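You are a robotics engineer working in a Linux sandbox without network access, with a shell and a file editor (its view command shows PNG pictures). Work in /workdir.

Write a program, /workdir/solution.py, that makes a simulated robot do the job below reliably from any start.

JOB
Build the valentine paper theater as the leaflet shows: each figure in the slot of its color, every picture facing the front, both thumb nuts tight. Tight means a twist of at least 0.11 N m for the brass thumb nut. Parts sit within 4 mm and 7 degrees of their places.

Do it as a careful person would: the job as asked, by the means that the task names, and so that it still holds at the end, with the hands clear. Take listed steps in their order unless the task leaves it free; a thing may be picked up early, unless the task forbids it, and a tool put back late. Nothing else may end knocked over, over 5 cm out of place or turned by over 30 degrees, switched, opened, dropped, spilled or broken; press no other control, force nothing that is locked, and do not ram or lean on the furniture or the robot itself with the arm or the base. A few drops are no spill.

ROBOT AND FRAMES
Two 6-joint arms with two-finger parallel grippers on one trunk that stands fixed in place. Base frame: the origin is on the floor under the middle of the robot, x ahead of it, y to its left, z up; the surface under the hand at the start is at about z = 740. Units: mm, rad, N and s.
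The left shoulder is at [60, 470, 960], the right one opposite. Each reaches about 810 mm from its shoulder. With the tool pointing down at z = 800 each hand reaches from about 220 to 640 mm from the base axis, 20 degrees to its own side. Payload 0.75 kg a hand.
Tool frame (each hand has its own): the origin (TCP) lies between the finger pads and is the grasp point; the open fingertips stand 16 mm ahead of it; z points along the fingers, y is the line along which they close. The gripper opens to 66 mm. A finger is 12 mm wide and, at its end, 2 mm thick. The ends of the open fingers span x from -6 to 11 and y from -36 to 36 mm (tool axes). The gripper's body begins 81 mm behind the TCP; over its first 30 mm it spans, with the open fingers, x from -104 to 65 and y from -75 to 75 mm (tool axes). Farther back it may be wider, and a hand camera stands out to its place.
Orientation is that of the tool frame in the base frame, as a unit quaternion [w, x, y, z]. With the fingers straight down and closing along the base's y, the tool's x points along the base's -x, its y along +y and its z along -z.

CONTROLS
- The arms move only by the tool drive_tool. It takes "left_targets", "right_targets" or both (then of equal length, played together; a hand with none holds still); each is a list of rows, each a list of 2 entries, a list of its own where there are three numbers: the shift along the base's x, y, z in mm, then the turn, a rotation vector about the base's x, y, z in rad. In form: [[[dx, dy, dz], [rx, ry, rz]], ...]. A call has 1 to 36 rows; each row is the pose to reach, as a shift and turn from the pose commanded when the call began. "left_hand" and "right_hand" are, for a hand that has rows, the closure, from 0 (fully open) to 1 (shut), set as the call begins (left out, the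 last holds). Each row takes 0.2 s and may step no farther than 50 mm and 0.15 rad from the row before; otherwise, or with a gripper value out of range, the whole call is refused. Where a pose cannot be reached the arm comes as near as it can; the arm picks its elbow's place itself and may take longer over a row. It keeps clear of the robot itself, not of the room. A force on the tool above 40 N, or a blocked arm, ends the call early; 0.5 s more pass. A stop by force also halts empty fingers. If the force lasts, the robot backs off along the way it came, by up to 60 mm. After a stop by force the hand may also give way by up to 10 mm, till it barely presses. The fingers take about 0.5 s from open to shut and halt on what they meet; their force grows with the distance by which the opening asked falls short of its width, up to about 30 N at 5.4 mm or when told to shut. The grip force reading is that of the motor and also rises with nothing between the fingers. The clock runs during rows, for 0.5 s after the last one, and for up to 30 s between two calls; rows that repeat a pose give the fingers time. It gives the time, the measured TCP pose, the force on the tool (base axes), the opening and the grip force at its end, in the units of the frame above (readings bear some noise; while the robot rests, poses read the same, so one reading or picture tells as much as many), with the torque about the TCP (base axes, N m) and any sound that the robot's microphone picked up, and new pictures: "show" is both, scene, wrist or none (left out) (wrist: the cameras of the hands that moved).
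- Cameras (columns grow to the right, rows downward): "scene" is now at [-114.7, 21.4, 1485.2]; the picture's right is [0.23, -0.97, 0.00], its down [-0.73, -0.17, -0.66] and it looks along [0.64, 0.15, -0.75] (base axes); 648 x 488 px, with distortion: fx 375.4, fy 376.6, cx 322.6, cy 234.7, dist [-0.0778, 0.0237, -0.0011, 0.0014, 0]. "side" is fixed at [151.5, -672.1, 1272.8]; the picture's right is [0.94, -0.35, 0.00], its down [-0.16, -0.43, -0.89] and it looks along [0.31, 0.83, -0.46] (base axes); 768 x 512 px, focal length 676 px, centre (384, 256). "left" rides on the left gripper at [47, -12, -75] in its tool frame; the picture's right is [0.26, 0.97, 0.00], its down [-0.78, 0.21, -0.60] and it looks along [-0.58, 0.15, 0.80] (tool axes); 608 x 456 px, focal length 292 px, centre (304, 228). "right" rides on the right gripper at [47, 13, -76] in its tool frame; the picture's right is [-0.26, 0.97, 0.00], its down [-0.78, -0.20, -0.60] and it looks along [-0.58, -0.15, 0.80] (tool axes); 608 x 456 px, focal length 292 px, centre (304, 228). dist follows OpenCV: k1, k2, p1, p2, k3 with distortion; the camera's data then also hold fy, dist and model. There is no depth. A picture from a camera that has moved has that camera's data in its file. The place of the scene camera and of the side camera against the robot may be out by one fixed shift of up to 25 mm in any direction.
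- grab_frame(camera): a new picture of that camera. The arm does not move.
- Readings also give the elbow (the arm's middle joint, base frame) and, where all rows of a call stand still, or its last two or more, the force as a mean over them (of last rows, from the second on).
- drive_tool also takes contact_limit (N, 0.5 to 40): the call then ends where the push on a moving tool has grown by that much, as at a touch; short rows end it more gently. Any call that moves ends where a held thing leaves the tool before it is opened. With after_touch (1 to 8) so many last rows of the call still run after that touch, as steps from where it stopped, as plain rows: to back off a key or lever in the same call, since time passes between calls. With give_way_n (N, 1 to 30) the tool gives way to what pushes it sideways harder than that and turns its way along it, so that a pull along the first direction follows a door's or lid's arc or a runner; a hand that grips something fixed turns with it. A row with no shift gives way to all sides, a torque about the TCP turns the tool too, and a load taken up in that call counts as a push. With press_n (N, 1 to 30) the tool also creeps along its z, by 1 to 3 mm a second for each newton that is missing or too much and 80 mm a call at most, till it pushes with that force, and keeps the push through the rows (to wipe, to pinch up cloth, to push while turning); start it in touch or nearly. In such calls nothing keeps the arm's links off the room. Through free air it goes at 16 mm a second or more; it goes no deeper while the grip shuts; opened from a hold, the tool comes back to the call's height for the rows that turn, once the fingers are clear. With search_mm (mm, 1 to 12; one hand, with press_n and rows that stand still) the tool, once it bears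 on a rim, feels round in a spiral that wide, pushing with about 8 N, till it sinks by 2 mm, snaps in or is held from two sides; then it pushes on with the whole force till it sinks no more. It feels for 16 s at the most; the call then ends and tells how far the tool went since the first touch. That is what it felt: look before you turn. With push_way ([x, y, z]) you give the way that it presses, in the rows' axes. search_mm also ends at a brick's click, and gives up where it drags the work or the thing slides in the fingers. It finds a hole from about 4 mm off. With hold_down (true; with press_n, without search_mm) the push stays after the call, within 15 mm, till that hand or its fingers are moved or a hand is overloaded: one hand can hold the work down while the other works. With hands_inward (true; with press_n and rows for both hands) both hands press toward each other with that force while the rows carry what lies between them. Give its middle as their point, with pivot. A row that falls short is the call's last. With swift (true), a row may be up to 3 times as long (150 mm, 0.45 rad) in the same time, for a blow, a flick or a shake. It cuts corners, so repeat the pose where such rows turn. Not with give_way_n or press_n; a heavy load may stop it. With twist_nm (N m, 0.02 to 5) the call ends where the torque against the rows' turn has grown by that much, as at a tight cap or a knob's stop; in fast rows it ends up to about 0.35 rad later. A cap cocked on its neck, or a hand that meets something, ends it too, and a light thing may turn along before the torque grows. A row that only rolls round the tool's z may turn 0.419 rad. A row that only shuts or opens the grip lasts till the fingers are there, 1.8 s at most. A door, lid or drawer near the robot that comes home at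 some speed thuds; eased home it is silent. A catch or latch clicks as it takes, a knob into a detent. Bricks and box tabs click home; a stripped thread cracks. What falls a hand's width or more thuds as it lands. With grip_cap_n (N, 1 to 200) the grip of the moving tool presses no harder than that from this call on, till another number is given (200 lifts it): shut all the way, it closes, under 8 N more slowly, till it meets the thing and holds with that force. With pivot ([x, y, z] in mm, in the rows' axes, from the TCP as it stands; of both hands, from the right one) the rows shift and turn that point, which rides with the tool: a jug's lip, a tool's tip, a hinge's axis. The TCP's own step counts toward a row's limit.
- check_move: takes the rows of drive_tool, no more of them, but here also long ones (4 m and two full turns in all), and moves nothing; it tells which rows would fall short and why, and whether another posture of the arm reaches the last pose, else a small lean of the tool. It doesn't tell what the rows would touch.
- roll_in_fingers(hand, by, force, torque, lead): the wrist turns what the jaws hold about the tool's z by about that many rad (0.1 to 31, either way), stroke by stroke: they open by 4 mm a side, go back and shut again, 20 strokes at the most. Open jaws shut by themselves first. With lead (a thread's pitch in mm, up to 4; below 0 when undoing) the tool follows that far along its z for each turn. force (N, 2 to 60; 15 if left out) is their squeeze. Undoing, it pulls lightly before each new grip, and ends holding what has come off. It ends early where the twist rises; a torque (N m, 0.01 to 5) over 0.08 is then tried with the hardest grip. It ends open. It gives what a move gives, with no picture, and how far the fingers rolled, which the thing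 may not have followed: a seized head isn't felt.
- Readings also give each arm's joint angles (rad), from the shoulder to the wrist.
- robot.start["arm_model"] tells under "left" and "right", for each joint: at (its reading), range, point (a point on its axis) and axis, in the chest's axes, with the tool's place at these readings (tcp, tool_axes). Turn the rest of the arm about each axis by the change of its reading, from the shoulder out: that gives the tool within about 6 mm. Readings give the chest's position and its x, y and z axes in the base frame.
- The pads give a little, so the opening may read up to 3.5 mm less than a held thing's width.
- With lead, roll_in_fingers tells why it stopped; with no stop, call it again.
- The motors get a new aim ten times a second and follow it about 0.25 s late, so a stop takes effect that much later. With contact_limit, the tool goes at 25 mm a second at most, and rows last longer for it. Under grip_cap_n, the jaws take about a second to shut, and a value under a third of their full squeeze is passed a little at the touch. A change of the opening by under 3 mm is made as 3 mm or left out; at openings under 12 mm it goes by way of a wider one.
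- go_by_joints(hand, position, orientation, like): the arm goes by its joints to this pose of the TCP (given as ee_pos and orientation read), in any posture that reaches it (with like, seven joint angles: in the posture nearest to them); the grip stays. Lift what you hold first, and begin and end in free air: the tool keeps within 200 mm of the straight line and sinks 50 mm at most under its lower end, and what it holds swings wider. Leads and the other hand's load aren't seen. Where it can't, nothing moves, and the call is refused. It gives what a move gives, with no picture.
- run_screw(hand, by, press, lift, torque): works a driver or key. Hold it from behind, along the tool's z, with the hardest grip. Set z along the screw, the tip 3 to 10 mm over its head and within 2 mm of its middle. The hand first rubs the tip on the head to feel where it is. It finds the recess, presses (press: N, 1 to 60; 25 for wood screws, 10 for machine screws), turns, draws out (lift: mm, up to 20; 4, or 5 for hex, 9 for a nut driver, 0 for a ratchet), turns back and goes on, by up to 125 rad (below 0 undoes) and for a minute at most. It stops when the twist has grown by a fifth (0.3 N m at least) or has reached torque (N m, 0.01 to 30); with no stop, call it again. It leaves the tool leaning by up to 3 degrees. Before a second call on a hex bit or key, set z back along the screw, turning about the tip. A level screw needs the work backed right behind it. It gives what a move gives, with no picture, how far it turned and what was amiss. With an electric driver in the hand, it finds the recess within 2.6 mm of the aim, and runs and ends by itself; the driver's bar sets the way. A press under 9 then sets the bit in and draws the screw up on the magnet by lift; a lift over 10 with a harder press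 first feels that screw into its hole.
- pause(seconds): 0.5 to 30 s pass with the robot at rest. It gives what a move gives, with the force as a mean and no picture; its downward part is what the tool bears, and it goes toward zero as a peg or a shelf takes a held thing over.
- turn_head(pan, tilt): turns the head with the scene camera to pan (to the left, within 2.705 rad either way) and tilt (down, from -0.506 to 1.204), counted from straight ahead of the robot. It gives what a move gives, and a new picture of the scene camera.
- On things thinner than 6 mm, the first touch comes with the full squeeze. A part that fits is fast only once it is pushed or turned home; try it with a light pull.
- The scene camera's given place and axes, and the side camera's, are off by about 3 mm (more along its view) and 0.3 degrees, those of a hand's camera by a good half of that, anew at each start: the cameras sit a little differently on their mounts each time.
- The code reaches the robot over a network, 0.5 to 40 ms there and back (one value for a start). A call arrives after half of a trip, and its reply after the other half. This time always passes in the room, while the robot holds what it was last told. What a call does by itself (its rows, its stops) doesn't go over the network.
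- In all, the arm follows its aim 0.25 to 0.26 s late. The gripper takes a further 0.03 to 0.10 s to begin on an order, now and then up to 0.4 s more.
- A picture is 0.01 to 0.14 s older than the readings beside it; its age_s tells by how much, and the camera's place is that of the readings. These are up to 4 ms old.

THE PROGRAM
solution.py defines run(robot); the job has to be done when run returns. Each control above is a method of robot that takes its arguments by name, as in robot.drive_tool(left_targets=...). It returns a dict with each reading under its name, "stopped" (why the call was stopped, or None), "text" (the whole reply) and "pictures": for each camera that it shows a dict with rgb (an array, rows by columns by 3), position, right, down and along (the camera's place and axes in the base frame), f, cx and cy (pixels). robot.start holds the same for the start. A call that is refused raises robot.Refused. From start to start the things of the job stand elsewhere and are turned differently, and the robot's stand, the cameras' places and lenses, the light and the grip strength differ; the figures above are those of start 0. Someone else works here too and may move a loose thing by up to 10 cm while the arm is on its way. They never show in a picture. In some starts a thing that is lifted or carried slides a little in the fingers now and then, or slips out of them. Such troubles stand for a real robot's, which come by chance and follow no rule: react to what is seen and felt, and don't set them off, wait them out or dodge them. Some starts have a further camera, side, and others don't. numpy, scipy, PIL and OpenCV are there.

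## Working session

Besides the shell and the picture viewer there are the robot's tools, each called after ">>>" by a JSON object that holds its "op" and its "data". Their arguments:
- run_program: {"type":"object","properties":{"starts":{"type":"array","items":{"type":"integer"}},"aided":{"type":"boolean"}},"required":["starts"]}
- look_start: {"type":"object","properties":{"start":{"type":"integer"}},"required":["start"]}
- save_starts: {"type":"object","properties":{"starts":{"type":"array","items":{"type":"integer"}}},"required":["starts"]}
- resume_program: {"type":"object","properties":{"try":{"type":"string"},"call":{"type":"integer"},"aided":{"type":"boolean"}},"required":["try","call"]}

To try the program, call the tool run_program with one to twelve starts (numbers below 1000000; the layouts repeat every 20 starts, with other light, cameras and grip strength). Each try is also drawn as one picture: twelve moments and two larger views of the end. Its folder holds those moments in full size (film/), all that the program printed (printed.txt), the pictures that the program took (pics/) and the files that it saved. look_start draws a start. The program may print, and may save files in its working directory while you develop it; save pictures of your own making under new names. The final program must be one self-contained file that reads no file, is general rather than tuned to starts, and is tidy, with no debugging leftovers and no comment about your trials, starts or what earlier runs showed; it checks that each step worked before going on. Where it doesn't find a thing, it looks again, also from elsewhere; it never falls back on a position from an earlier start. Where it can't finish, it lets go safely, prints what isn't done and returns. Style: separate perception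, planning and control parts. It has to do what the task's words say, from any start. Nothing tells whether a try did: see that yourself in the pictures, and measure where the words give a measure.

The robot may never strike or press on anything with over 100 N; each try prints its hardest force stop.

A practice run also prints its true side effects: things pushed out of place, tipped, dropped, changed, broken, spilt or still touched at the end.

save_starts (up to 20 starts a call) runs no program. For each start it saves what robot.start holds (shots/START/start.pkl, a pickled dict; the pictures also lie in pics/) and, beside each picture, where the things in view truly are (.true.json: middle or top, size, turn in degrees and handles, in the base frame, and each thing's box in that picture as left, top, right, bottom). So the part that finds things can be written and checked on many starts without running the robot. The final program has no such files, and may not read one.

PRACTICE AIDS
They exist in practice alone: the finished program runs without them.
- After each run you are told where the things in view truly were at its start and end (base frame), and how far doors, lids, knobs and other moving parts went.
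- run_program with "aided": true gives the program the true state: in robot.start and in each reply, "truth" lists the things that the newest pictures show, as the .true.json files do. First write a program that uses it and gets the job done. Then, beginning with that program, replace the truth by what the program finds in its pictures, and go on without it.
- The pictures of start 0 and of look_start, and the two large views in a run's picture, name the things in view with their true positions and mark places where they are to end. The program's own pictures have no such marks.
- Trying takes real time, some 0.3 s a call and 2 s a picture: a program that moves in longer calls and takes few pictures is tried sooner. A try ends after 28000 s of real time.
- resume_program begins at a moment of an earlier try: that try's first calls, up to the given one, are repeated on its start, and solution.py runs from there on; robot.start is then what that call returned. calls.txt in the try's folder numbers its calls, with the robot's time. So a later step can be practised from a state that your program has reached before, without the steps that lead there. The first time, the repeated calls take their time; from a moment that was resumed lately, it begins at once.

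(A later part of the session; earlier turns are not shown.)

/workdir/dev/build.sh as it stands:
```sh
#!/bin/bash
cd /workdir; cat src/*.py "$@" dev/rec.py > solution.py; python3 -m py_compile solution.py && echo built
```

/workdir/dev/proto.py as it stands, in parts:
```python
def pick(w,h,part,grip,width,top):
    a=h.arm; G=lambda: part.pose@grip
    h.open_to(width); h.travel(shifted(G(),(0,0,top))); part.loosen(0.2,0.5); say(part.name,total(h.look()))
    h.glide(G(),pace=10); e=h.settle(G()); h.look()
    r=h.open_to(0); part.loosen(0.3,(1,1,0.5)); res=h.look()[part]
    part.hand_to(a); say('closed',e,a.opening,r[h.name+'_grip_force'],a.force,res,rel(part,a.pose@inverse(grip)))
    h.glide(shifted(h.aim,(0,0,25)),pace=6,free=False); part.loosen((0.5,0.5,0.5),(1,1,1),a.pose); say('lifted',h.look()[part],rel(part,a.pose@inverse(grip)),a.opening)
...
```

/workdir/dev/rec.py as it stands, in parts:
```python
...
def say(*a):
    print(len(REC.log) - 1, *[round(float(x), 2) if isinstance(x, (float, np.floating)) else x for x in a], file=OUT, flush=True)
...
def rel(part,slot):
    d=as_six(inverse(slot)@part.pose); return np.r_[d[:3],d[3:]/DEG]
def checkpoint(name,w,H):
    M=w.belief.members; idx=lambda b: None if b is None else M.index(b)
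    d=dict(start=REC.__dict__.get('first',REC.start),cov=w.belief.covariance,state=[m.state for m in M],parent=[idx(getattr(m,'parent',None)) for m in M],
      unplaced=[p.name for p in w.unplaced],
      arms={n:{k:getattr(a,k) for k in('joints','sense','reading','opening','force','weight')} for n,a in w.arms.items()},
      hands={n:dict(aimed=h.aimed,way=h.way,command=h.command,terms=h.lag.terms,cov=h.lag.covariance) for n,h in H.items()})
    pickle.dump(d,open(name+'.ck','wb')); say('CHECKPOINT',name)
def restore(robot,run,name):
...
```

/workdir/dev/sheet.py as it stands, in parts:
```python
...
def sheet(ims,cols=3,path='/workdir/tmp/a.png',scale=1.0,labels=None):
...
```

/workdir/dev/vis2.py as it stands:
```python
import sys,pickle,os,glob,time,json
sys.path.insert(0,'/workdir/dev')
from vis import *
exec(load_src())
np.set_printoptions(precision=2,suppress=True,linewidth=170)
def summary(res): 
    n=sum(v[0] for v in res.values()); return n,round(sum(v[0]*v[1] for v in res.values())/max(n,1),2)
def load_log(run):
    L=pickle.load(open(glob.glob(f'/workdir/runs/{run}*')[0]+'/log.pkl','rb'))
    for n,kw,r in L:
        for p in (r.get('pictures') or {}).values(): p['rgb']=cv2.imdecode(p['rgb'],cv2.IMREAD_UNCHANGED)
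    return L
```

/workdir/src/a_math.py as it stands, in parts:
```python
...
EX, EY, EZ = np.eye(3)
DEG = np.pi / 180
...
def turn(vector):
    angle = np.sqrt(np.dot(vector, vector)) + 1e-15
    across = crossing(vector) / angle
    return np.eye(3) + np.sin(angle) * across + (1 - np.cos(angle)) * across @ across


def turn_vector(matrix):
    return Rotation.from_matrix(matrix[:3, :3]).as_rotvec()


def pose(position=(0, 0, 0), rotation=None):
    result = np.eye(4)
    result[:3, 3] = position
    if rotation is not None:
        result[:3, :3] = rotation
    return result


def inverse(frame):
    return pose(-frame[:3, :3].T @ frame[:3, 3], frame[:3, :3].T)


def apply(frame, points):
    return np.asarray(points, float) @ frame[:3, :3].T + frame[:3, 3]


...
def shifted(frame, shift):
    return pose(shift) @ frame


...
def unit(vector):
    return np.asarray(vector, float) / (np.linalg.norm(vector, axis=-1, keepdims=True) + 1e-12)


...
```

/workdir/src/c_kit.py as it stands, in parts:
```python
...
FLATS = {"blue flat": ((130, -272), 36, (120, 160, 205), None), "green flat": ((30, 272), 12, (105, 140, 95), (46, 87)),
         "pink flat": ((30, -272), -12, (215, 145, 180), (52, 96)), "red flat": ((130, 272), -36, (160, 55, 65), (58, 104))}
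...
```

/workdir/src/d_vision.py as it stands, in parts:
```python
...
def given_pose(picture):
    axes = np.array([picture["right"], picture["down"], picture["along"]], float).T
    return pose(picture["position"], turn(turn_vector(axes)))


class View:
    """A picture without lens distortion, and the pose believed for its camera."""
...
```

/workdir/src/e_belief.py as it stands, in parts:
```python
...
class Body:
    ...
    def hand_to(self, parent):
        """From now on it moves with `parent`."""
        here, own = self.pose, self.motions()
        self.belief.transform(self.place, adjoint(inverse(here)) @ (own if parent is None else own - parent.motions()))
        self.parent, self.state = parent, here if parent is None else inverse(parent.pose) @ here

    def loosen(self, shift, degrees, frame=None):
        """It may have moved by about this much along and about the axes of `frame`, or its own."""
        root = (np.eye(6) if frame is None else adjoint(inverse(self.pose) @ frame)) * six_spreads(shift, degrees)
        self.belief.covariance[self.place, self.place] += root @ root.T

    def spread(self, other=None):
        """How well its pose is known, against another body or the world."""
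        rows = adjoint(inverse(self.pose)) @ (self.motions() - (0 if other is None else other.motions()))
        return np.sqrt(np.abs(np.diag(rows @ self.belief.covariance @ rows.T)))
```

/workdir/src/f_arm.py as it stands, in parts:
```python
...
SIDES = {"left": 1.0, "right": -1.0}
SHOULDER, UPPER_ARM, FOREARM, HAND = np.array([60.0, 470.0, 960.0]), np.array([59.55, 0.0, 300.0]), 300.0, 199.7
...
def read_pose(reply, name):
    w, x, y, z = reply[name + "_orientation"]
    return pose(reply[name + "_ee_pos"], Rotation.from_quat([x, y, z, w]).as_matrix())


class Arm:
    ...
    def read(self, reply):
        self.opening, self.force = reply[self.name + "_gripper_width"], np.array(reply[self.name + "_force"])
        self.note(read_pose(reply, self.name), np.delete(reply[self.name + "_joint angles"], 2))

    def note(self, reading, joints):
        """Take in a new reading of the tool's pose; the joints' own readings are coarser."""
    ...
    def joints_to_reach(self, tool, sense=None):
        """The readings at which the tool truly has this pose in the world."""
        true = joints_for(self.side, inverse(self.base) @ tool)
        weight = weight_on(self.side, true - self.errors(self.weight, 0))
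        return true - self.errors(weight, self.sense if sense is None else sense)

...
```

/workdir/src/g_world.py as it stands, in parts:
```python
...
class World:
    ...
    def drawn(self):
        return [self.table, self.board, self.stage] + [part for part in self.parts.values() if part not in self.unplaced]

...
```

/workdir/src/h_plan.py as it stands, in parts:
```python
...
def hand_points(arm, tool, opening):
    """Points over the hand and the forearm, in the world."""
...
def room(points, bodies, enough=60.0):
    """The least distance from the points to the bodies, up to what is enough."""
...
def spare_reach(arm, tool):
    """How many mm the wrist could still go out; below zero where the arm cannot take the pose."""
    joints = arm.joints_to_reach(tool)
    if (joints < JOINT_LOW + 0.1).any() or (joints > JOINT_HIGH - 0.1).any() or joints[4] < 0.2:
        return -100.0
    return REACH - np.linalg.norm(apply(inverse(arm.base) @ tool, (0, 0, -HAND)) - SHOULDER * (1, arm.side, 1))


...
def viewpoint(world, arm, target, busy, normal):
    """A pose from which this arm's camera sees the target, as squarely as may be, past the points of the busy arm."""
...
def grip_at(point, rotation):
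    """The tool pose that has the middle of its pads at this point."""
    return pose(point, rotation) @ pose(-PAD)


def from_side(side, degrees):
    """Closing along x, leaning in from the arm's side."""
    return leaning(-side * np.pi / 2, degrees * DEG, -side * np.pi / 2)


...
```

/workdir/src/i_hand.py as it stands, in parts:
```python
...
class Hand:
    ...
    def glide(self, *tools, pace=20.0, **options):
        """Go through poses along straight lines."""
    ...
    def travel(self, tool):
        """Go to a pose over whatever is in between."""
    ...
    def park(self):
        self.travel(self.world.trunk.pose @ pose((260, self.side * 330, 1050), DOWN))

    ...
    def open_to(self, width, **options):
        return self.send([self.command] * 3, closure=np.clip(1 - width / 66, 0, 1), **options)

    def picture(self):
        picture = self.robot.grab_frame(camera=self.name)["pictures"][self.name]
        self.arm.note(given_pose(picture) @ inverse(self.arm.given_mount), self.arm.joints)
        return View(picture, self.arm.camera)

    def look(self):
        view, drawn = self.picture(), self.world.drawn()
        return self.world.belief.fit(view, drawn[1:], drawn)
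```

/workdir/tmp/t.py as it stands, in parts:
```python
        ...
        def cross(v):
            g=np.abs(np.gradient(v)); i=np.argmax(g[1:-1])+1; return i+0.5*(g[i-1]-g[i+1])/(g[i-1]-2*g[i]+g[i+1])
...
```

View /workdir/tmp/a.png

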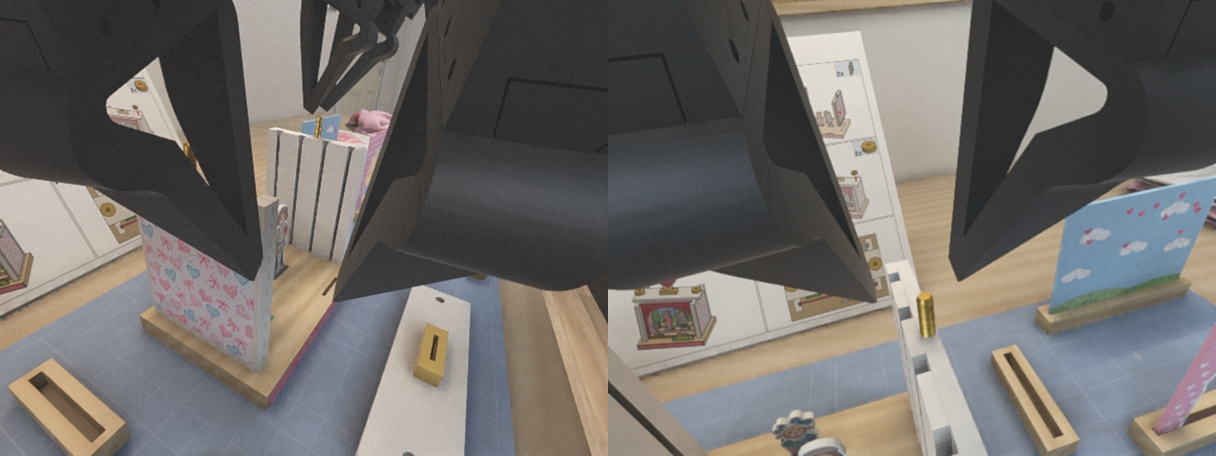

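```bash
cd /workdir; cat > dev/e11.py <<'E'
def experiment(robot):
    w,H=restore(robot,'013','walls')
    name='blue flat'; part=w.parts[name]; s=np.sign(part.pose[1,3]); h,o=(H['left'],H['right'])[::int(s)]; a=h.arm
    o.open_to(66)
    grip=grip_at((0,0,109),from_side(s,38)); pick(w,h,part,grip,20,35)
    WL,WR=w.parts['left wall'],w.parts['right wall']
    def mouth():
        l=apply(WL.pose,(FLATS[name][1],-1,120)); r=apply(WR.pose,(-FLATS[name][1],-1,120))
        y=unit(l-r); return pose((l+r)/2,np.array([np.cross(y,EZ),y,np.cross(np.cross(y,EZ),y)]).T)
    at=lambda x,y,z,rz=0: mouth()@pose((x,y,z),turn(EZ*rz*DEG))@inverse(part.state)
    h.travel(at(0,0,25))
    T=viewpoint(w,o.arm,apply(mouth(),(0,0,10)),np.concatenate([hand_points(a,at(0,0,z),20) for z in(-120,-60,12,60)]),EX); o.travel(T)
    def both(tag,k=1):
        part.loosen(np.array((0.3,0.1,0.3))*k,np.array((0.3,1,0.3))*k,a.pose); w.stage.loosen((.5,.5,0),(0,0,.3)); r1=h.look(); r2=o.look()
        say(tag,rel(part,mouth()),'F',a.force,'ag',np.round(r1[part],2),np.round(r2[part],2),'st',w.stage.pose[:2,3],'grip',rel(part,a.pose@inverse(grip))[:],'span',np.linalg.norm(apply(WL.pose,(36,-1,120))-apply(WR.pose,(-36,-1,120))))
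    both('above',3); h.glide(at(0,0,5),pace=5); both('near'); say(part.spread(WL),part.spread(WR))
    checkpoint('flat',w,H)
    off=-0.6*rel(part,mouth())[:2]
    for k in range(14):
        if k: h.glide(shifted(h.aim,(0,0,10)),at(*off,4),at(*off,-4),pace=3,free=False)
        else: h.glide(at(*off,-4),pace=3,free=False)
        e=rel(part,mouth()); say('  peck',off,e,a.force); both('   seen')
        off-=0.6*e[:2]
E
dev/build.sh dev/proto.py dev/e11.py
```

```text
built
```

>>> {"op": "resume_program", "data": {"try": "013_start18", "call": 194, "aided": true}}

```text
start 18: the program ran to its end; ended at 344 s after 61 calls; force stops 0; side effects: th sky is still touched; picture: runs/014_start18/film.png
truly, at the start (base frame, mm): grooved side wall middle [485.0, 121.0, 826.0], turned -90.0 degrees; grooved side wall middle [485.0, -175.0, 826.0], turned 90.0 degrees; blue sky flat middle [540.0, -299.0, 810.0], turned -90.0 degrees; green garden flat middle [442.0, 245.0, 810.0], turned -90.0 degrees; pink hearts flat middle [440.0, -299.0, 810.0], turned -90.0 degrees; red curtain flat middle [540.0, 245.0, 810.0], turned -90.0 degrees; bear figure middle [340.0, -337.0, 790.0], turned -90.0 degrees; puppy figure middle [340.0, 282.0, 792.0], turned -90.0 degrees; lamb figure middle [305.0, 208.0, 786.0], turned -90.0 degrees; mail box figure middle [305.0, -262.0, 781.0], turned -90.0 degrees; yellow flower bush middle [340.0, -182.0, 768.0], turned -90.0 degrees; theater roof middle [310.0, -27.0, 766.0], turned -90.0 degrees; heart crest middle [340.0, 128.0, 783.0], turned -90.0 degrees; brass thumb nut middle [297.0, 117.0, 754.0], turned -108.0 degrees; brass thumb nut middle [277.0, -194.0, 754.0], turned 28.0 degrees; blue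 project board middle [410.0, -27.0, 752.0], turned -90.0 degrees
truly, at the end (base frame, mm): grooved side wall middle [455.0, 44.0, 826.0], turned -90.0 degrees; grooved side wall middle [455.0, -98.0, 826.0], turned 90.0 degrees; blue sky flat middle [493.0, -24.0, 941.0], turned -90.0 degrees; green garden flat middle [442.0, 245.0, 810.0], turned -90.0 degrees; pink hearts flat middle [440.0, -299.0, 810.0], turned -90.0 degrees; red curtain flat middle [540.0, 245.0, 810.0], turned -90.0 degrees; bear figure middle [455.0, -7.0, 792.0], turned -90.0 degrees; puppy figure middle [455.0, -47.0, 794.0], turned -90.0 degrees; lamb figure middle [479.0, -29.0, 788.0], turned -90.0 degrees; mail box figure middle [431.0, 16.0, 783.0], turned -90.0 degrees; yellow flower bush middle [340.0, -182.0, 768.0], turned -90.0 degrees; theater roof middle [310.0, -27.0, 766.0], turned -90.0 degrees; heart crest middle [340.0, 128.0, 783.0], turned -90.0 degrees; brass thumb nut middle [297.0, 117.0, 754.0], turned -108.0 degrees; brass thumb nut middle [277.0, -194.0, 754.0], turned 28.0 degrees; blue project board middle [410.0, -27.0, 752.0], turned -90.0 degrees
```

```bash
cd /workdir; cat runs/014_start18/out.txt; ls runs/014_start18/pics | tail -4; tail -1 runs/014_start18/calls.txt
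```

```text
5 blue flat (1016, 0.65)
9 closed 0.66 1.8 32.2 [2.2 0.3 3.6] (59, 0.403284234541477) [-0.55  1.29 -1.05 -0.4   0.38 -0.08]
11 lifted (88, 0.37103167998293235) [ 0.36  1.52 -0.89 -0.31 -0.08  0.02] 1.8
16 above [-2.1   1.58 26.66  0.24 -0.32  0.44] F [-4.2 -3.  -1.8] ag [92.    0.36] [215.     0.53] st [40.77  0.01] grip [ 0.16  1.32 -1.15 -0.42  0.08  0.21] span 139.7
19 near [-3.85 -0.2   0.05 -0.13  0.11  0.33] F [10.3  8.2  1.2] ag [91.    0.28] [224.     0.63] st [40.69 -0.01] grip [ 0.28  1.29 -1.14 -0.38  0.    0.22] span 139.75
19 [0.26 0.23 0.2  0.   0.   0.  ] [0.29 0.26 0.2  0.   0.   0.  ]
19 CHECKPOINT flat
20   peck [2.31 0.12] [ 1.26 -0.84 -4.64 -0.04  0.26  0.07] [-2.7  0.4  1.5]
22    seen [ 1.   -1.47 -3.4   0.1   0.1   0.12] F [-2.7  0.4  1.5] ag [87.    0.25] [220.     0.65] st [40.71 -0.11] grip [-0.1   1.18 -0.98 -0.43  0.19  0.31] span 139.84
23   peck [1.55 0.63] [ 1.42 -0.3  -6.97 -0.17  0.49 -0.13] [2.8 2.9 2. ]
25    seen [ 1.64 -1.93 -6.22  0.06  0.36  0.05] F [2.8 2.9 2. ] ag [89.    0.27] [210.     0.66] st [40.48  0.55] grip [-0.21  1.63 -0.79 -0.33  0.25  0.27] span 140.22
26   peck [0.7 0.8] [ 0.88 -1.56 -9.65 -0.34  0.54  0.02] [5.6 2.7 2. ]
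28    seen [ 1.11 -2.27 -8.83 -0.21  0.17 -0.02] F [5.6 2.7 2. ] ag [90.    0.24] [205.     0.73] st [40.48  0.43] grip [ 0.    1.58 -0.7  -0.42  0.15  0.31] span 140.54
29   peck [0.16 1.74] [ 2.28  2.93 -4.39  0.48  0.25 -0.37] [7.6 4.7 7.5]
31    seen [ 2.21  6.05 -3.28  2.92  0.06 -0.  ] F [7.6 4.7 7.5] ag [102.     0.23] [205.     0.65] st [40.74  0.83] grip [ 0.05  7.25 -1.2   1.97  0.22  0.59] span 140.68
32   peck [-1.2  -0.02] [ 0.54 -1.16 -1.34  0.11 -0.02 -0.35] [7.2 5.2 2.8]
34    seen [ 0.52 -1.41 -0.32  0.35 -0.41 -0.85] F [7.2 5.2 2.8] ag [95.    0.27] [219.     0.63] st [40.77  0.16] grip [ 0.32  6.28 -1.17  1.99  0.08  0.33] span 140.62
35   peck [-1.52  0.67] [-0.84 -1.09  0.24 -0.01 -0.12 -0.11] [5.6 3.8 2.1]
37    seen [-0.55 -2.17  0.89  0.13 -0.37 -0.3 ] F [5.6 3.8 2.1] ag [90.    0.24] [229.     0.63] st [40.67  0.02] grip [ 0.13  5.92 -1.51  2.06  0.17  0.23] span 140.59
38   peck [-1.02  1.32] [-0.47  0.66 -1.07  0.16 -0.05  0.23] [4.8 3.4 1.5]
40    seen [-0.74 -0.21  0.31  0.39 -0.24  0.21] F [4.8 3.4 1.5] ag [91.    0.26] [220.     0.64] st [40.62  0.07] grip [-0.09  5.91 -1.29  2.2   0.26  0.3 ] span 140.58
41   peck [-0.74  0.93] [-0.58 -0.32 -0.84  0.03  0.2  -0.03] [7.  4.9 2.4]
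43    seen [-0.31 -1.49 -0.    0.05 -0.18 -0.14] F [7.  4.9 2.4] ag [93.    0.25] [219.     0.62] st [40.58  0.03] grip [ 0.06  5.55 -1.51  2.12  0.21  0.28] span 140.57
44   peck [-0.39  1.12] [-0.2   0.43 -0.92  0.26  0.13 -0.03] [6.  5.5 1.9]
46    seen [-0.48 -0.25  0.08  0.42 -0.1   0.01] F [6.  5.5 1.9] ag [95.    0.25] [222.     0.64] st [40.61 -0.09] grip [-0.01  5.62 -1.34  2.21  0.23  0.31] span 140.57
47   peck [-0.27  0.86] [ 2.08 -0.03 -1.55  0.14 -0.1  -0.35] [6.  4.4 2. ]
49    seen [ 2.56 -1.23 -0.38  0.23 -0.57 -0.38] F [6.  4.4 2. ] ag [92.    0.21] [219.     0.63] st [40.6  -0.03] grip [ 0.34  5.54 -1.05  2.22  0.04  0.35] span 140.57
50   peck [-1.52  0.88] [ 0.2  -0.48 -5.58  0.07  0.15 -0.21] [10.9  6.   1.3]
52    seen [-0.07 -1.53 -5.59  0.15 -0.05 -0.26] F [10.9  6.   1.3] ag [95.    0.27] [215.     0.66] st [40.52 -0.09] grip [ 0.38  5.25 -1.76  2.15  0.06  0.36] span 140.6
53   peck [-1.63  1.17] [-0.11 -0.68 -7.   -0.1   0.19 -0.22] [11.3  6.3  2.9]
55    seen [ 0.01 -1.58 -5.3   0.03 -0.14 -0.2 ] F [11.3  6.3  2.9] ag [96.    0.27] [214.     0.65] st [40.34 -0.01] grip [ 0.5   5.43 -1.27  2.24 -0.04  0.44] span 140.63
56   peck [-1.57  1.57] [-0.65  1.5  -1.66  0.27  0.27 -0.27] [10.8  7.3  4.9]
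58    seen [ 0.97 -1.16  3.81 -0.5  -1.   -0.69] F [10.8  7.3  4.9] ag [93.   0.3] [221.     0.38] st [40.86  0.13] grip [ 1.62  2.84 -1.26  1.15 -0.62 -0.08] span 140.55
59   peck [-1.18  0.67] [-0.89  0.44 -6.4  -0.25  0.1  -0.08] [10.1  6.9  2.4]
61    seen [ 3.89  3.16 -1.26  1.08 -0.94 -0.55] F [10.1  6.9  2.4] ag [92.    0.35] [211.     0.63] st [40.36  0.07] grip [ 2.09  4.6  -1.07  1.78 -0.76 -0.16] span 140.56
293_right.json
293_right.png
294_left.json
294_left.png
255 344.4 s grab_frame
```

```bash
cd /workdir; export OMP_NUM_THREADS=1 OPENBLAS_NUM_THREADS=1; cat > tmp/t1.py <<'E'
exec(open('/workdir/dev/vis2.py').read())
L=load_log('014')
pic=lambda k:list(L[k][2]['pictures'].values())[0]['rgb'][::-1,::-1]
sheet([pic(k) for k in(27,28,31,61)],2)
for k,(n,kw,r) in enumerate(L):
    if n=='drive_tool' and 'right_targets' in kw and k>10:
        T=read_pose(r,'right'); print(k,len(kw['right_targets']),np.round(kw['right_targets'][-1][0],1),T[:3,3],np.delete(r['right_joint angles'],2),round(np.linalg.norm(apply(T,(0,0,-HAND))-SHOULDER*(1,-1,1))),round(r['time'],1))
print(L[26][2]['text'])
E
python3 tmp/t1.py
```

```text
12 7 [ -7.3   1.1 101.2] [ 545.7 -309.7 1001.6] [ 0.05  0.46  1.29  0.76  1.38 -1.67] 517 298.0
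13 10 [-54.  274.3  28.1] [ 490.  -35. 1038.] [ 0.6   0.65  0.84  0.65  1.26 -1.06] 575 300.6
17 6 [ -1.8  -2.4 -15.9] [ 490.9  -35.6 1011.7] [ 0.6   0.65  0.93  0.66  1.2  -1.11] 566 305.9
20 5 [  6.9  -1.8 -19.4] [ 496.   -37.7 1008.3] [ 0.59  0.66  0.93  0.67  1.19 -1.12] 566 307.8
23 9 [-3.4  3.  -0.4] [ 496.6  -37.3 1005.6] [ 0.59  0.66  0.93  0.66  1.18 -1.11] 566 310.5
26 9 [-1.3  1.   0.2] [ 495.8  -37.4 1002.9] [ 0.6   0.66  0.94  0.66  1.17 -1.11] 564 313.2
29 9 [-0.5  0.7 -0.2] [ 496.6  -35.  1008.3] [ 0.6   0.66  0.93  0.67  1.17 -1.11] 565 315.9
32 13 [-3.1 -1.3 10.9] [ 493.3  -37.3 1010.8] [ 0.61  0.66  0.91  0.61  1.21 -1.06] 568 319.4
35 10 [ 3.3 -3.1 -0.1] [ 492.4  -37.7 1012.4] [ 0.61  0.66  0.89  0.61  1.22 -1.07] 569 322.2
38 9 [-2.6  3.5  0.4] [ 492.8  -36.3 1011.6] [ 0.61  0.67  0.88  0.61  1.23 -1.07] 571 324.9
41 9 [ 0.3 -0.1 -0.1] [ 493.2  -36.8 1011.6] [ 0.61  0.67  0.88  0.61  1.23 -1.06] 571 327.6
44 9 [ 3.1 -2.7 -0.1] [ 493.3  -36.4 1011.6] [ 0.61  0.67  0.88  0.61  1.23 -1.07] 571 330.3
47 9 [ 0.3 -0.2 -0.1] [ 495.4  -36.7 1010.7] [ 0.61  0.67  0.88  0.61  1.22 -1.06] 571 333.0
50 9 [-4.1  2.9  0. ] [ 494.   -37.  1006.4] [ 0.61  0.67  0.89  0.61  1.22 -1.07] 569 335.6
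53 9 [-0.4  0.3  0.6] [ 493.6  -36.8 1005.9] [ 0.61  0.67  0.89  0.61  1.22 -1.07] 569 338.3
56 9 [-0.   0.6 -0.4] [ 493.   -35.2 1010.9] [ 0.61  0.67  0.88  0.61  1.23 -1.06] 571 341.0
59 12 [ 7.  -2.6  5.1] [ 496.   -34.1 1010.2] [ 0.6   0.68  0.87  0.64  1.22 -1.08] 571 344.2
time: 313.2
left_ee_pos: [378.3, 27.3, 916.6]
left_orientation: [0.317, 0.235, 0.914, -0.093]
left_force: [-1.8, 3.5, 0.8]
left_ft_torque: [0.07, 0.06, 0.0]
left_gripper_width: 66.0
left_grip_force: 0.1
left_joint angles: [1.063, 0.393, 0.0, 1.67, -0.623, 0.567, 1.005]
left_elbow: [143.0, 322.1, 1213.8]
right_ee_pos: [495.8, -37.4, 1002.9]
right_orientation: [0.247, -0.657, 0.662, 0.262]
right_force: [5.6, 2.7, 2.0]
right_ft_torque: [-0.09, 0.07, 0.04]
right_gripper_width: 1.8
right_grip_force: 32.7
right_joint angles: [0.597, 0.66, 0.0, 0.942, 0.66, 1.173, -1.114]
right_elbow: [251.2, -340.2, 1160.0]
right joints allow a turn about the tool's z of: [4.189, -1.92]
chest position: [-0.0, 0.0, 960.0]
chest axes: [[1.0, 0.0, 0.0], [0.0, 1.0, 0.0], [0.0, 0.0, 1.0]]
head pan, tilt: [0.124, 0.838]
```

View /workdir/tmp/a.png

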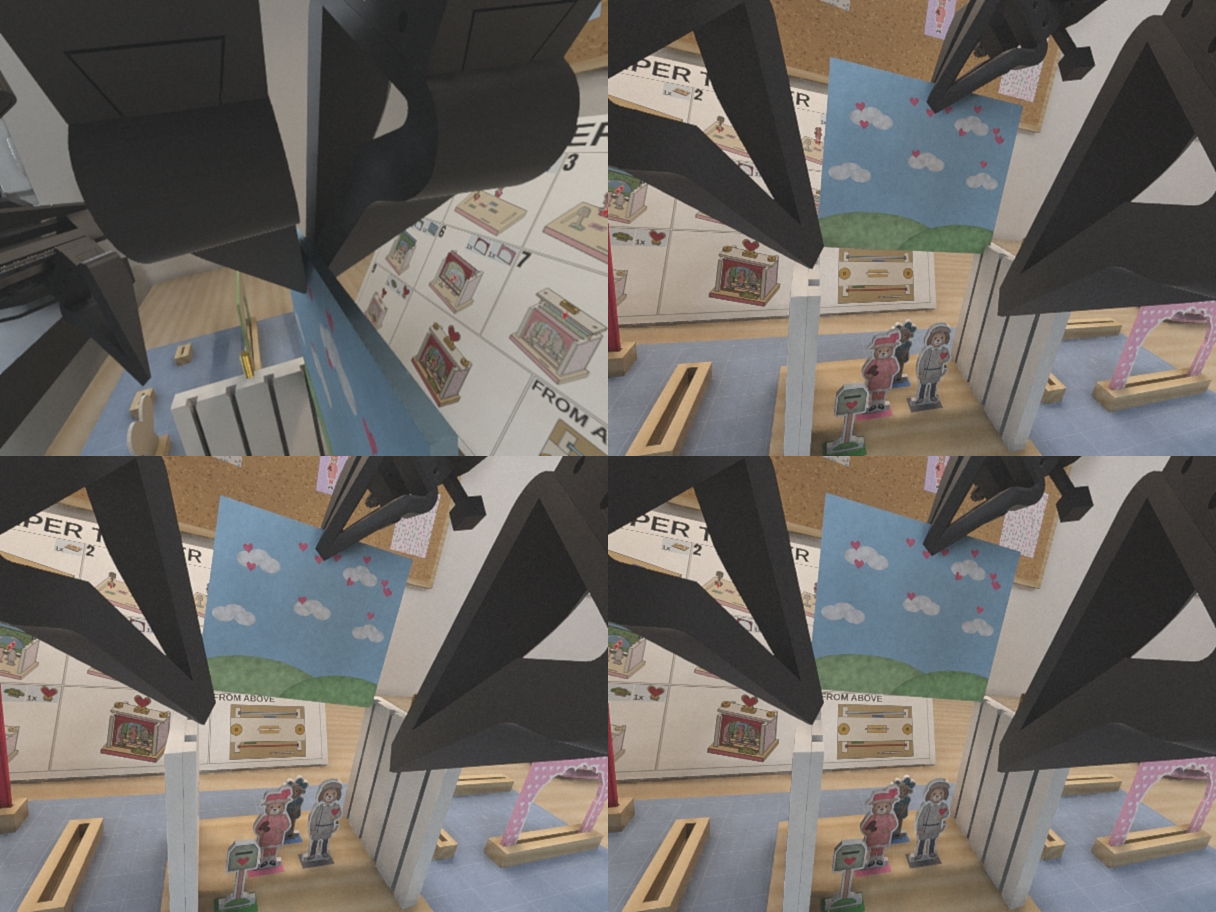

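```bash
cd /workdir; export OMP_NUM_THREADS=1 OPENBLAS_NUM_THREADS=1; cat > tmp/t1.py <<'E'
exec(open('/workdir/dev/vis2.py').read())
L=load_log('014'); S=load_log('012')[0][2]
M={n:inverse(read_pose(S,n))@given_pose(S['pictures'][n]) for n in SIDES}
last={}
for k,(n,kw,r) in enumerate(L):
    if n=='drive_tool':
        for a in SIDES: last[a]=read_pose(r,a)
    if n=='grab_frame':
        a=kw['camera']; T=given_pose(r['pictures'][a])@inverse(M[a])
        if k<36: print(k,a,T[:3,3]-last[a][:3,3],turn_vector(T@inverse(last[a]))/DEG, r['pictures'][a].get('age_s'), r.get('time'), list(r.keys()) if k<6 else '')
E
python3 tmp/t1.py
```

```text
5 right [-0.96 -1.61  0.01] [ 0.07 -0.15 -0.11] 0.049 None ['stopped', 'text', 'taken', 'truth', 'pictures']
7 right [-0.66 -1.17  0.19] [ 0.08 -0.14 -0.03] 0.036 None 
9 right [-0.88 -1.25 -0.21] [ 0.09 -0.15 -0.14] 0.039 None 
11 right [-0.28 -1.57  0.15] [-0.01 -0.11 -0.04] 0.044 None 
15 right [-0.61 -1.34 -0.02] [ 0.11 -0.18 -0.06] 0.025 None 
16 left [ 0.11 -0.67  0.48] [-0.   -0.06 -0.14] 0.024 None 
18 right [-0.76 -1.18  0.05] [ 0.1  -0.19 -0.14] 0.026 None 
19 left [ 0.01 -0.28  0.31] [ 0.01  0.01 -0.04] 0.039 None 
21 right [-0.68 -1.46 -0.24] [ 0.05 -0.2  -0.12] 0.021 None 
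22 left [-0.07 -0.28  0.47] [0.13 0.09 0.03] 0.023 None 
24 right [-0.52 -1.46 -0.04] [ 0.09 -0.17 -0.1 ] 0.04 None 
25 left [-0.06 -0.21  0.41] [0.19 0.05 0.06] 0.019 None 
27 right [-0.59 -1.39 -0.19] [ 0.1  -0.19 -0.14] 0.036 None 
28 left [-0.06 -0.22  0.24] [0.17 0.04 0.06] 0.048 None 
30 right [-0.55 -1.35 -0.19] [ 0.03 -0.12 -0.11] 0.032 None 
31 left [-0.07 -0.16  0.06] [ 0.05  0.02 -0.12] 0.034 None 
33 right [-0.08 -1.6  -0.17] [ 0.11 -0.12 -0.01] 0.016 None 
34 left [-0.06 -0.17 -0.03] [ 0.15  0.03 -0.06] 0.019 None 
```

```bash
cd /workdir; export OMP_NUM_THREADS=1 OPENBLAS_NUM_THREADS=1; cat > tmp/t1.py <<'E'
exec(open('/workdir/dev/vis2.py').read())
for run in ('012','011'):
  L=load_log(run); S=L[0][2]
  M={n:inverse(read_pose(S,n))@given_pose(S['pictures'][n]) for n in SIDES}
  print({n:M[n][:3,3] for n in M}, S['pictures']['right'].keys(), S['right_ee_pos'], S['pictures']['right']['position'])
  last={}; D={a:[] for a in SIDES}
  for k,(n,kw,r) in enumerate(L):
    if n in('drive_tool','go_by_joints'):
        for a in SIDES: last[a]=read_pose(r,a)
    if n=='grab_frame':
        a=kw['camera']; m=inverse(last[a])@given_pose(r['pictures'][a])
        D[a].append(np.r_[m[:3,3]-M[a][:3,3],turn_vector(m@inverse(M[a]))/DEG])
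  for a in D: print(a,np.mean(D[a],0),np.std(D[a],0))
  print(np.array(D['right'])[:14])
E
python3 tmp/t1.py
```

```text
{'left': array([ 47.38, -12.27, -75.6 ]), 'right': array([ 47.14,  11.74, -74.38])} dict_keys(['position', 'right', 'down', 'along', 'f', 'cx', 'cy', 'age_s', 'rgb']) [325.9, -133.8, 1010.2] [ 279.9 -120.9 1085.1]
left [-0.36 -0.32 -0.2   0.04  0.12  0.05] [0.17 0.23 0.13 0.07 0.09 0.05]
right [ 1.1   0.53 -0.62  0.16 -0.04 -0.01] [0.18 0.33 0.19 0.06 0.07 0.04]
[[ 0.69 -0.2  -0.22  0.06  0.02  0.05]
 [ 1.26  0.43 -0.78  0.16 -0.15 -0.03]
 [ 1.29  0.75 -0.77  0.17 -0.02 -0.02]
 [ 1.14  0.97 -0.44  0.18 -0.09  0.  ]
 [ 1.25  0.74 -0.58  0.18 -0.16 -0.06]
 [ 1.31  0.59 -0.91  0.18 -0.04  0.01]
 [ 1.11  0.7  -0.65  0.26 -0.01 -0.04]
 [ 1.24  0.67 -0.53  0.18 -0.11 -0.07]
 [ 1.06  1.   -0.84  0.15 -0.03 -0.01]
 [ 0.99  0.22 -0.4   0.1   0.05 -0.02]
 [ 0.75  0.21 -0.56  0.13  0.04  0.05]
 [ 0.85  0.12 -0.5   0.09  0.01  0.05]
 [ 1.26  0.82 -0.73  0.22 -0.14 -0.  ]
 [ 1.28  0.84 -0.37  0.23 -0.11 -0.07]]
{'left': array([ 47.38, -12.27, -75.6 ]), 'right': array([ 47.14,  11.74, -74.38])} dict_keys(['position', 'right', 'down', 'along', 'f', 'cx', 'cy', 'age_s', 'rgb']) [325.9, -133.8, 1010.2] [ 279.9 -120.9 1085.1]
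left [-0.32 -0.32 -0.22  0.02  0.14  0.03] [0.15 0.23 0.16 0.06 0.09 0.06]
right [ 1.06  0.53 -0.63  0.18 -0.04 -0.02] [0.18 0.36 0.19 0.06 0.05 0.04]
[[ 0.77 -0.14 -0.27  0.08  0.01 -0.02]
 [ 1.13  0.7  -1.01  0.23 -0.03  0.  ]
 [ 1.27  0.81 -0.41  0.21 -0.14 -0.08]
 [ 1.17  0.79 -0.7   0.24 -0.04 -0.04]
 [ 1.35  0.65 -0.69  0.29 -0.1  -0.  ]
 [ 1.23  0.85 -0.68  0.18 -0.08 -0.07]
 [ 1.32  0.9  -0.65  0.27 -0.06 -0.07]
 [ 0.95  0.63 -0.91  0.14 -0.07 -0.06]
 [ 1.11  0.78 -0.71  0.25 -0.02 -0.04]
 [ 0.84 -0.09 -0.26  0.07  0.01  0.05]
 [ 0.96  0.34 -0.58  0.15 -0.04  0.04]
 [ 0.85  0.22 -0.71  0.1   0.04  0.05]
 [ 0.99  0.57 -0.62  0.2  -0.06  0.  ]
 [ 1.07  0.83 -0.78  0.21 -0.02 -0.03]]
```

```bash
cd /workdir; python3 - <<'E'
s=open('src/i_hand.py').read()
s=s.replace('''        picture = self.robot.grab_frame(camera=self.name)["pictures"][self.name]
        self.arm.note(given_pose(picture) @ inverse(self.arm.given_mount), self.arm.joints)
        return View(picture, self.arm.camera)
''','''        return View(self.robot.grab_frame(camera=self.name)["pictures"][self.name], self.arm.camera)
''')
open('src/i_hand.py','w').write(s)
E
cat >> dev/proto.py <<'E'
def flat_mouth(w,name):
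    WL,WR=w.parts['left wall'],w.parts['right wall']
    l=apply(WL.pose,(FLATS[name][1],-1,120)); r=apply(WR.pose,(-FLATS[name][1],-1,120))
    y=unit(l-r); return pose((l+r)/2,np.array([np.cross(y,EZ),y,np.cross(np.cross(y,EZ),y)]).T)
SPIRAL=[(0,0),(0,0),(.7,0),(-.7,0),(0,-.8),(0,.8),(.7,-.8),(-.7,.8),(.7,.8),(-.7,-.8),(1.4,0),(-1.4,0)]*3
def do_flat(w,H,name,tilt,flip,yoff):
    part=w.parts[name]; s=np.sign(part.pose[1,3]); h,o=(H['left'],H['right'])[::int(s)]; a=h.arm
    o.park(); o.open_to(66)
    grip=grip_at((0,s*yoff,110),from_side(s,tilt)@turn(EZ*np.pi*flip)); pick(w,h,part,grip,20,35)
    mouth=lambda: flat_mouth(w,name)
    at=lambda x,y,z,rz=0: mouth()@pose((x,y,z),turn(EZ*rz*DEG))@inverse(part.state)
    say('room',[round(room(hand_points(a,at(0,0,z),10),[b for b in w.drawn() if b is not part]),1) for z in(-120,-110,-100)],spare_reach(a,at(0,0,15)),a.joints_to_reach(at(0,0,0)))
    h.travel(at(0,0,20))
    T=viewpoint(w,o.arm,apply(mouth(),(0,-s*25,10)),np.concatenate([hand_points(a,at(0,0,z),20) for z in(-120,-60,12,60)]),unit((1,s*1.0,0))); o.travel(T)
    def both(tag,k=1):
        part.loosen(np.array((0.3,0.1,0.3))*k,np.array((0.2,1,0.2))*k,a.pose); w.stage.loosen((.5,.5,0),(0,0,.3)); r1=h.look(); r2=o.look()
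        say(tag,rel(part,mouth()),'F',a.force,'ag',np.round(r1[part],2),np.round(r2[part],2),'st',w.stage.pose[:2,3],'grip',rel(part,a.pose@inverse(grip))[:])
    both('above',3); h.glide(at(0,0,7),pace=5); both('near')
    off=-0.6*rel(part,mouth())[:2]
    for k,want in enumerate(SPIRAL):
        o_=off+want
        if k: h.glide(shifted(h.aim,(0,0,10)),at(*o_,4),at(*o_,-4),pace=3,free=False)
        else: h.glide(at(*o_,-4),pace=3,free=False)
        e=rel(part,mouth()); say('  peck',want,e,a.force); both('   seen'); e=rel(part,mouth())
        off-=0.5*(e[:2]-want)
        if e[2]+abs(e[3])*DEG*70<-1.5: break
    for z in(-20,-50,-90,-123):
        h.glide(at(*off,z),pace=5,free=False); both('down'); off-=0.4*rel(part,mouth())[:2]
    h.glide(shifted(h.aim,(0,0,3)),free=False); h.open_to(12); part.hand_to(w.stage); part.loosen(0.5,1); w.stage.loosen((.5,.5,0),(0,0,.3))
    h.glide(shifted(h.aim,(0,0,35)),pace=8,free=False); r1=h.look(); r2=o.look(); say('left',rel(part,mouth()),r1[part],r2[part])
E
cat > dev/e11.py <<'E'
def experiment(robot):
    w,H=restore(robot,'013','walls')
    do_flat(w,H,'blue flat',38,1,0); do_flat(w,H,'green flat',38,1,0); do_flat(w,H,'pink flat',30,1,20); do_flat(w,H,'red flat',30,0,0)
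    for k in H.values(): k.park()
    checkpoint('flats',w,H)
E
dev/build.sh dev/proto.py dev/e11.py
```

```text
built
```

>>> {"op": "resume_program", "data": {"try": "013_start18", "call": 194, "aided": true}}

```text
start 18: the program ran to its end; ended at 482 s after 176 calls; force stops 0; side effects: none; picture: runs/015_start18/film.png
truly, at the start (base frame, mm): grooved side wall middle [485.0, 121.0, 826.0], turned -90.0 degrees; grooved side wall middle [485.0, -175.0, 826.0], turned 90.0 degrees; blue sky flat middle [540.0, -299.0, 810.0], turned -90.0 degrees; green garden flat middle [442.0, 245.0, 810.0], turned -90.0 degrees; pink hearts flat middle [440.0, -299.0, 810.0], turned -90.0 degrees; red curtain flat middle [540.0, 245.0, 810.0], turned -90.0 degrees; bear figure middle [340.0, -337.0, 790.0], turned -90.0 degrees; puppy figure middle [340.0, 282.0, 792.0], turned -90.0 degrees; lamb figure middle [305.0, 208.0, 786.0], turned -90.0 degrees; mail box figure middle [305.0, -262.0, 781.0], turned -90.0 degrees; yellow flower bush middle [340.0, -182.0, 768.0], turned -90.0 degrees; theater roof middle [310.0, -27.0, 766.0], turned -90.0 degrees; heart crest middle [340.0, 128.0, 783.0], turned -90.0 degrees; brass thumb nut middle [297.0, 117.0, 754.0], turned -108.0 degrees; brass thumb nut middle [277.0, -194.0, 754.0], turned 28.0 degrees; blue project board middle [410.0, -27.0, 752.0], turned -90.0 degrees
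truly, at the end (base frame, mm): grooved side wall middle [455.0, 44.0, 826.0], turned -90.0 degrees; grooved side wall middle [456.0, -98.0, 826.0], turned 90.0 degrees; blue sky flat middle [491.0, -26.0, 823.0], turned -90.0 degrees; green garden flat middle [467.0, -27.0, 823.0], turned -90.0 degrees; pink hearts flat middle [444.0, -26.0, 823.0], turned -90.0 degrees; red curtain flat middle [420.0, -26.0, 823.0], turned -90.0 degrees; bear figure middle [455.0, -7.0, 792.0], turned -90.0 degrees; puppy figure middle [455.0, -47.0, 794.0], turned -90.0 degrees; lamb figure middle [479.0, -29.0, 788.0], turned -90.0 degrees; mail box figure middle [431.0, 16.0, 783.0], turned -90.0 degrees; yellow flower bush middle [340.0, -182.0, 768.0], turned -90.0 degrees; theater roof middle [310.0, -27.0, 766.0], turned -90.0 degrees; heart crest middle [340.0, 128.0, 783.0], turned -90.0 degrees; brass thumb nut middle [297.0, 117.0, 754.0], turned -108.0 degrees; brass thumb nut middle [277.0, -194.0, 754.0], turned 28.0 degrees
```

```bash
cd /workdir; cut -c1-200 runs/015_start18/out.txt; tail -1 runs/015_start18/calls.txt
```

```text
5 blue flat (1374, 0.69)
11 closed 0.55 1.8 32.8 [ 1.1 -0.1 -0.6] (125, 0.7752775144839703) [ 0.48  0.27 -0.69  0.73 -0.4  -0.15]
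13 lifted (167, 0.6927368799714418) [ 0.43 -0.2  -0.25  0.61 -0.34 -0.04] 1.8
13 room [np.float64(13.7), np.float64(20.3), np.float64(26.9)] 22.92 [0.6  0.67 0.91 0.65 1.21 2.04]
18 above [-3.42  2.59 22.93 -0.17  0.2   0.18] F [-7.8 -5.8 -3. ] ag [166.     0.56] [147.     0.56] st [41.05  0.32] grip [-0.02  0.64  0.69  0.39 -0.06 -0.04]
21 near [-1.41 -0.83  1.68 -0.15  0.41  0.34] F [10.8  8.3  0.3] ag [168.     0.52] [175.    0.6] st [40.98  0.33] grip [ 0.08  0.19  0.64  0.3  -0.12 -0.04]
22   peck (0, 0) [ 0.88  0.31 -1.92  0.06  0.02  0.05] [1.9 0.3 2.6]
24    seen [ 1.1   0.07 -1.85 -0.07 -0.14  0.06] F [1.9 0.3 2.6] ag [163.     0.56] [168.     0.62] st [40.99  0.2 ] grip [ 0.45 -0.16  0.47  0.13 -0.29  0.01]
27 down [  0.46  -0.21 -21.3    0.03   0.23  -0.23] F [2.8 2.  3.3] ag [173.     0.51] [141.     0.65] st [40.85  0.21] grip [ 0.59 -0.4   0.44  0.12 -0.38  0.03]
30 down [  1.26  -1.39 -49.96  -0.06  -0.21  -0.09] F [1.8 2.1 2.9] ag [176.     0.48] [109.     0.69] st [40.97  0.26] grip [ 0.84 -0.77  0.51  0.04 -0.48  0.09]
33 down [  0.49   0.3  -88.11   0.28   0.12   0.04] F [ 0.9 -0.3  2.7] ag [170.     0.41] [71.    0.83] st [40.89  0.5 ] grip [ 0.68 -0.36  0.44  0.23 -0.4   0.16]
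36 down [   0.81   -0.83 -118.64   -0.09   -0.22    0.22] F [ 0.7 -0.4  4.3] ag [133.     0.38] [51.    0.85] st [40.99  1.95] grip [ 0.7  -1.48  0.27 -0.34 -0.42  0.19]
41 left [   0.38    0.01 -118.94    0.02   -0.26    0.1 ] (231, 0.5052721913802432) (76, 0.6973697424460287)
50 green flat (1746, 0.6)
55 closed 0.47 1.8 33.1 [-4.5  2.2  1.2] (259, 0.47455473296027456) [-0.81 -0.84  0.13 -0.31  0.41  0.15]
57 lifted (267, 0.4512557733469569) [-0.15  0.12  0.21 -0.11  0.06 -0.02] 1.8
57 room [np.float64(0.3), np.float64(5.9), np.float64(12.4)] 9.13 [0.71 0.75 0.78 0.57 1.2  2.18]
63 above [-2.4  -2.13 18.11 -0.06  0.2  -0.22] F [10.6 -9.4  2.6] ag [189.     0.57] [285.     0.66] st [41.06  0.72] grip [-0.09 -0.82  0.38 -0.43  0.1   0.12]
66 near [-2.73 -2.18  6.71 -0.09  0.16 -0.52] F [10.7 -9.9  2.6] ag [184.     0.57] [296.     0.63] st [40.96  0.79] grip [-0.2  -0.74  0.31 -0.44  0.15  0.08]
67   peck (0, 0) [ 1.3   1.66 -2.5   0.08  0.03  0.02] [ 4.7 -5.1  0.3]
69    seen [ 1.35  2.07 -2.48  0.03  0.06 -0.01] F [ 4.7 -5.1  0.3] ag [196.    0.6] [290.    0.6] st [40.95  0.81] grip [-0.24 -0.48  0.38 -0.5   0.17  0.07]
72 down [  1.31   0.93 -17.18   0.15  -0.01  -0.19] F [ 1.5 -1.5  3.4] ag [206.     0.58] [258.     0.59] st [41.01  0.8 ] grip [-0.36 -0.   -0.   -0.4   0.21  0.08]
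75 down [  1.3   -0.19 -50.47  -0.2   -0.21   0.09] F [ 2.1 -2.7  1.5] ag [206.     0.46] [180.     0.68] st [41.15  0.75] grip [-0.05 -0.56 -0.18 -0.75  0.06  0.  ]
78 down [  1.13   1.28 -87.62   0.72  -0.31  -0.  ] F [ 0.7 -1.   1.9] ag [187.     0.38] [69.    0.65] st [41.2  0.8] grip [-0.02  0.58 -0.37 -0.01  0.02  0.03]
81 down [   1.21    0.51 -118.66   -0.54   -0.33    0.17] F [ 1.2 -0.9  5.1] ag [148.     0.27] [29.    0.64] st [41.32 -0.17] grip [ 0.05 -0.3  -0.13 -0.38 -0.02 -0.06]
86 left [   0.83    1.03 -114.42   -1.51   -0.21    0.17] (212, 0.5290906525327727) (74, 0.0889180788044764)
95 pink flat (1150, 0.77)
99 closed 0.82 1.8 33.0 [1.7 0.8 5.6] (168, 0.5950823611795157) [-0.3  -0.59 -0.25 -0.02  0.01  0.2 ]
101 lifted (172, 0.5380687239593563) [ 0.48 -0.97 -0.15 -0.37 -0.33  0.05] 1.8
101 room [np.float64(0.8), np.float64(4.5), np.float64(10.5)] 52.31 [0.65 0.5  1.15 0.54 1.18 2.09]
107 above [-4.91  3.74 18.01 -0.56  0.63  0.6 ] F [6.8 7.1 1.1] ag [156.     0.59] [304.     0.38] st [40.78  0.34] grip [ 0.16 -0.58  0.38 -0.9  -0.18  0.15]
110 near [-1.14 -0.38  3.24 -0.6   0.43  0.06] F [9.5 6.7 1.8] ag [166.     0.53] [317.    0.4] st [40.76  0.17] grip [ 0.34 -0.85  0.45 -1.05 -0.25  0.12]
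111   peck (0, 0) [ 0.44  0.73 -4.85  0.04  0.11  0.08] [2.1 1.6 3.3]
113    seen [ 0.51  0.79 -5.09  0.29  0.12  0.13] F [2.1 1.6 3.3] ag [172.    0.5] [300.     0.38] st [40.77  0.28] grip [ 0.4  -0.5   0.24 -0.82 -0.29  0.12]
116 down [  0.72  -0.97 -18.5    0.08   0.02  -0.16] F [2.  1.2 2.5] ag [183.     0.54] [276.     0.39] st [40.81  0.18] grip [ 0.26 -1.29  0.02 -0.99 -0.24  0.24]
119 down [  0.86  -0.81 -48.35  -0.3    0.05   0.08] F [ 2.  -0.1  2.7] ag [162.     0.49] [198.     0.33] st [40.81  0.16] grip [ 0.17 -1.63  0.17 -1.23 -0.17  0.14]
122 down [  0.67  -0.33 -88.72   0.26  -0.23  -0.18] F [2.  1.6 2.8] ag [124.     0.46] [104.     0.51] st [40.88  0.24] grip [-0.04 -1.2  -0.04 -0.95 -0.08  0.23]
125 down [   1.53    1.1  -118.18    0.55   -0.5     0.26] F [ 0.5 -0.4  5.9] ag [93.    0.55] [99.    0.61] st [41.03  0.69] grip [ 0.24 -0.33 -0.33 -0.78 -0.21  0.38]
130 left [  -0.07    0.33 -118.7     0.06    0.12   -0.08] (204, 0.6230889819680655) (78, 0.5837257580359141)
138 red flat (1154, 0.71)
142 closed 0.8 1.8 33.2 [-1.8  0.1  3.1] (140, 0.5501266934413885) [ 0.58  0.57 -1.12 -1.51 -0.06 -0.63]
144 lifted (143, 0.635692186683984) [ 0.26 -0.1  -1.19 -1.59  0.13 -1.13] 1.8
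144 room [np.float64(4.4), np.float64(9.6), np.float64(14.7)] 8.77 [ 0.82  0.7   0.78  0.38  1.29 -0.78]
150 above [-3.45 -1.13 20.03  1.42  0.4  -0.21] F [ 0.2 -0.3  1.9] ag [136.     0.66] [296.     0.61] st [41.16  0.95] grip [-0.4   0.23 -1.47 -0.38  0.58 -0.99]
153 near [-2.05  0.64  4.31  0.51  0.32 -0.2 ] F [  9.9 -10.4   2.6] ag [123.     0.62] [310.     0.61] st [41.17  1.  ] grip [-0.47  0.76 -1.65 -0.26  0.67 -0.95]
154   peck (0, 0) [-0.23 -0.48 -5.64  0.06  0.29 -0.17] [-4.3  3.8 -0.7]
156    seen [ 0.24 -0.26 -5.46  0.14  0.28 -0.06] F [-4.3  3.8 -0.7] ag [134.     0.61] [301.     0.62] st [41.05  1.22] grip [-0.57  1.05 -1.7  -0.21  0.72 -0.9 ]
159 down [  0.72   0.11 -19.46   0.1    0.42  -0.14] F [ 9.1 -9.8  1.6] ag [146.     0.64] [273.     0.62] st [41.03  1.12] grip [-1.15  0.79 -1.83 -0.38  1.02 -0.94]
162 down [  0.73  -0.71 -50.28  -0.4    0.2   -0.12] F [ 1.2 -2.   1.7] ag [133.     0.61] [221.     0.62] st [41.02  1.04] grip [-1.2   0.38 -2.01 -0.63  1.07 -1.14]
165 down [  0.5   -2.67 -90.71  -0.93   0.24  -0.19] F [ 1.5 -1.7  3.8] ag [146.     0.49] [143.     0.55] st [41.14  1.  ] grip [-1.21 -0.99 -2.33 -1.39  1.13 -1.16]
168 down [   0.9    -1.31 -119.66   -0.65    0.     -0.34] F [ 1.5 -0.7  4.8] ag [140.     0.53] [91.    0.57] st [41.19  0.81] grip [-1.48 -1.66 -2.33 -1.69  1.31 -1.48]
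173 left [   1.32   -1.33 -117.5    -2.7    -0.59   -0.38] (201, 0.6523792069141033) (102, 0.3125693142312261)
176 CHECKPOINT flats
370 481.9 s drive_tool
```

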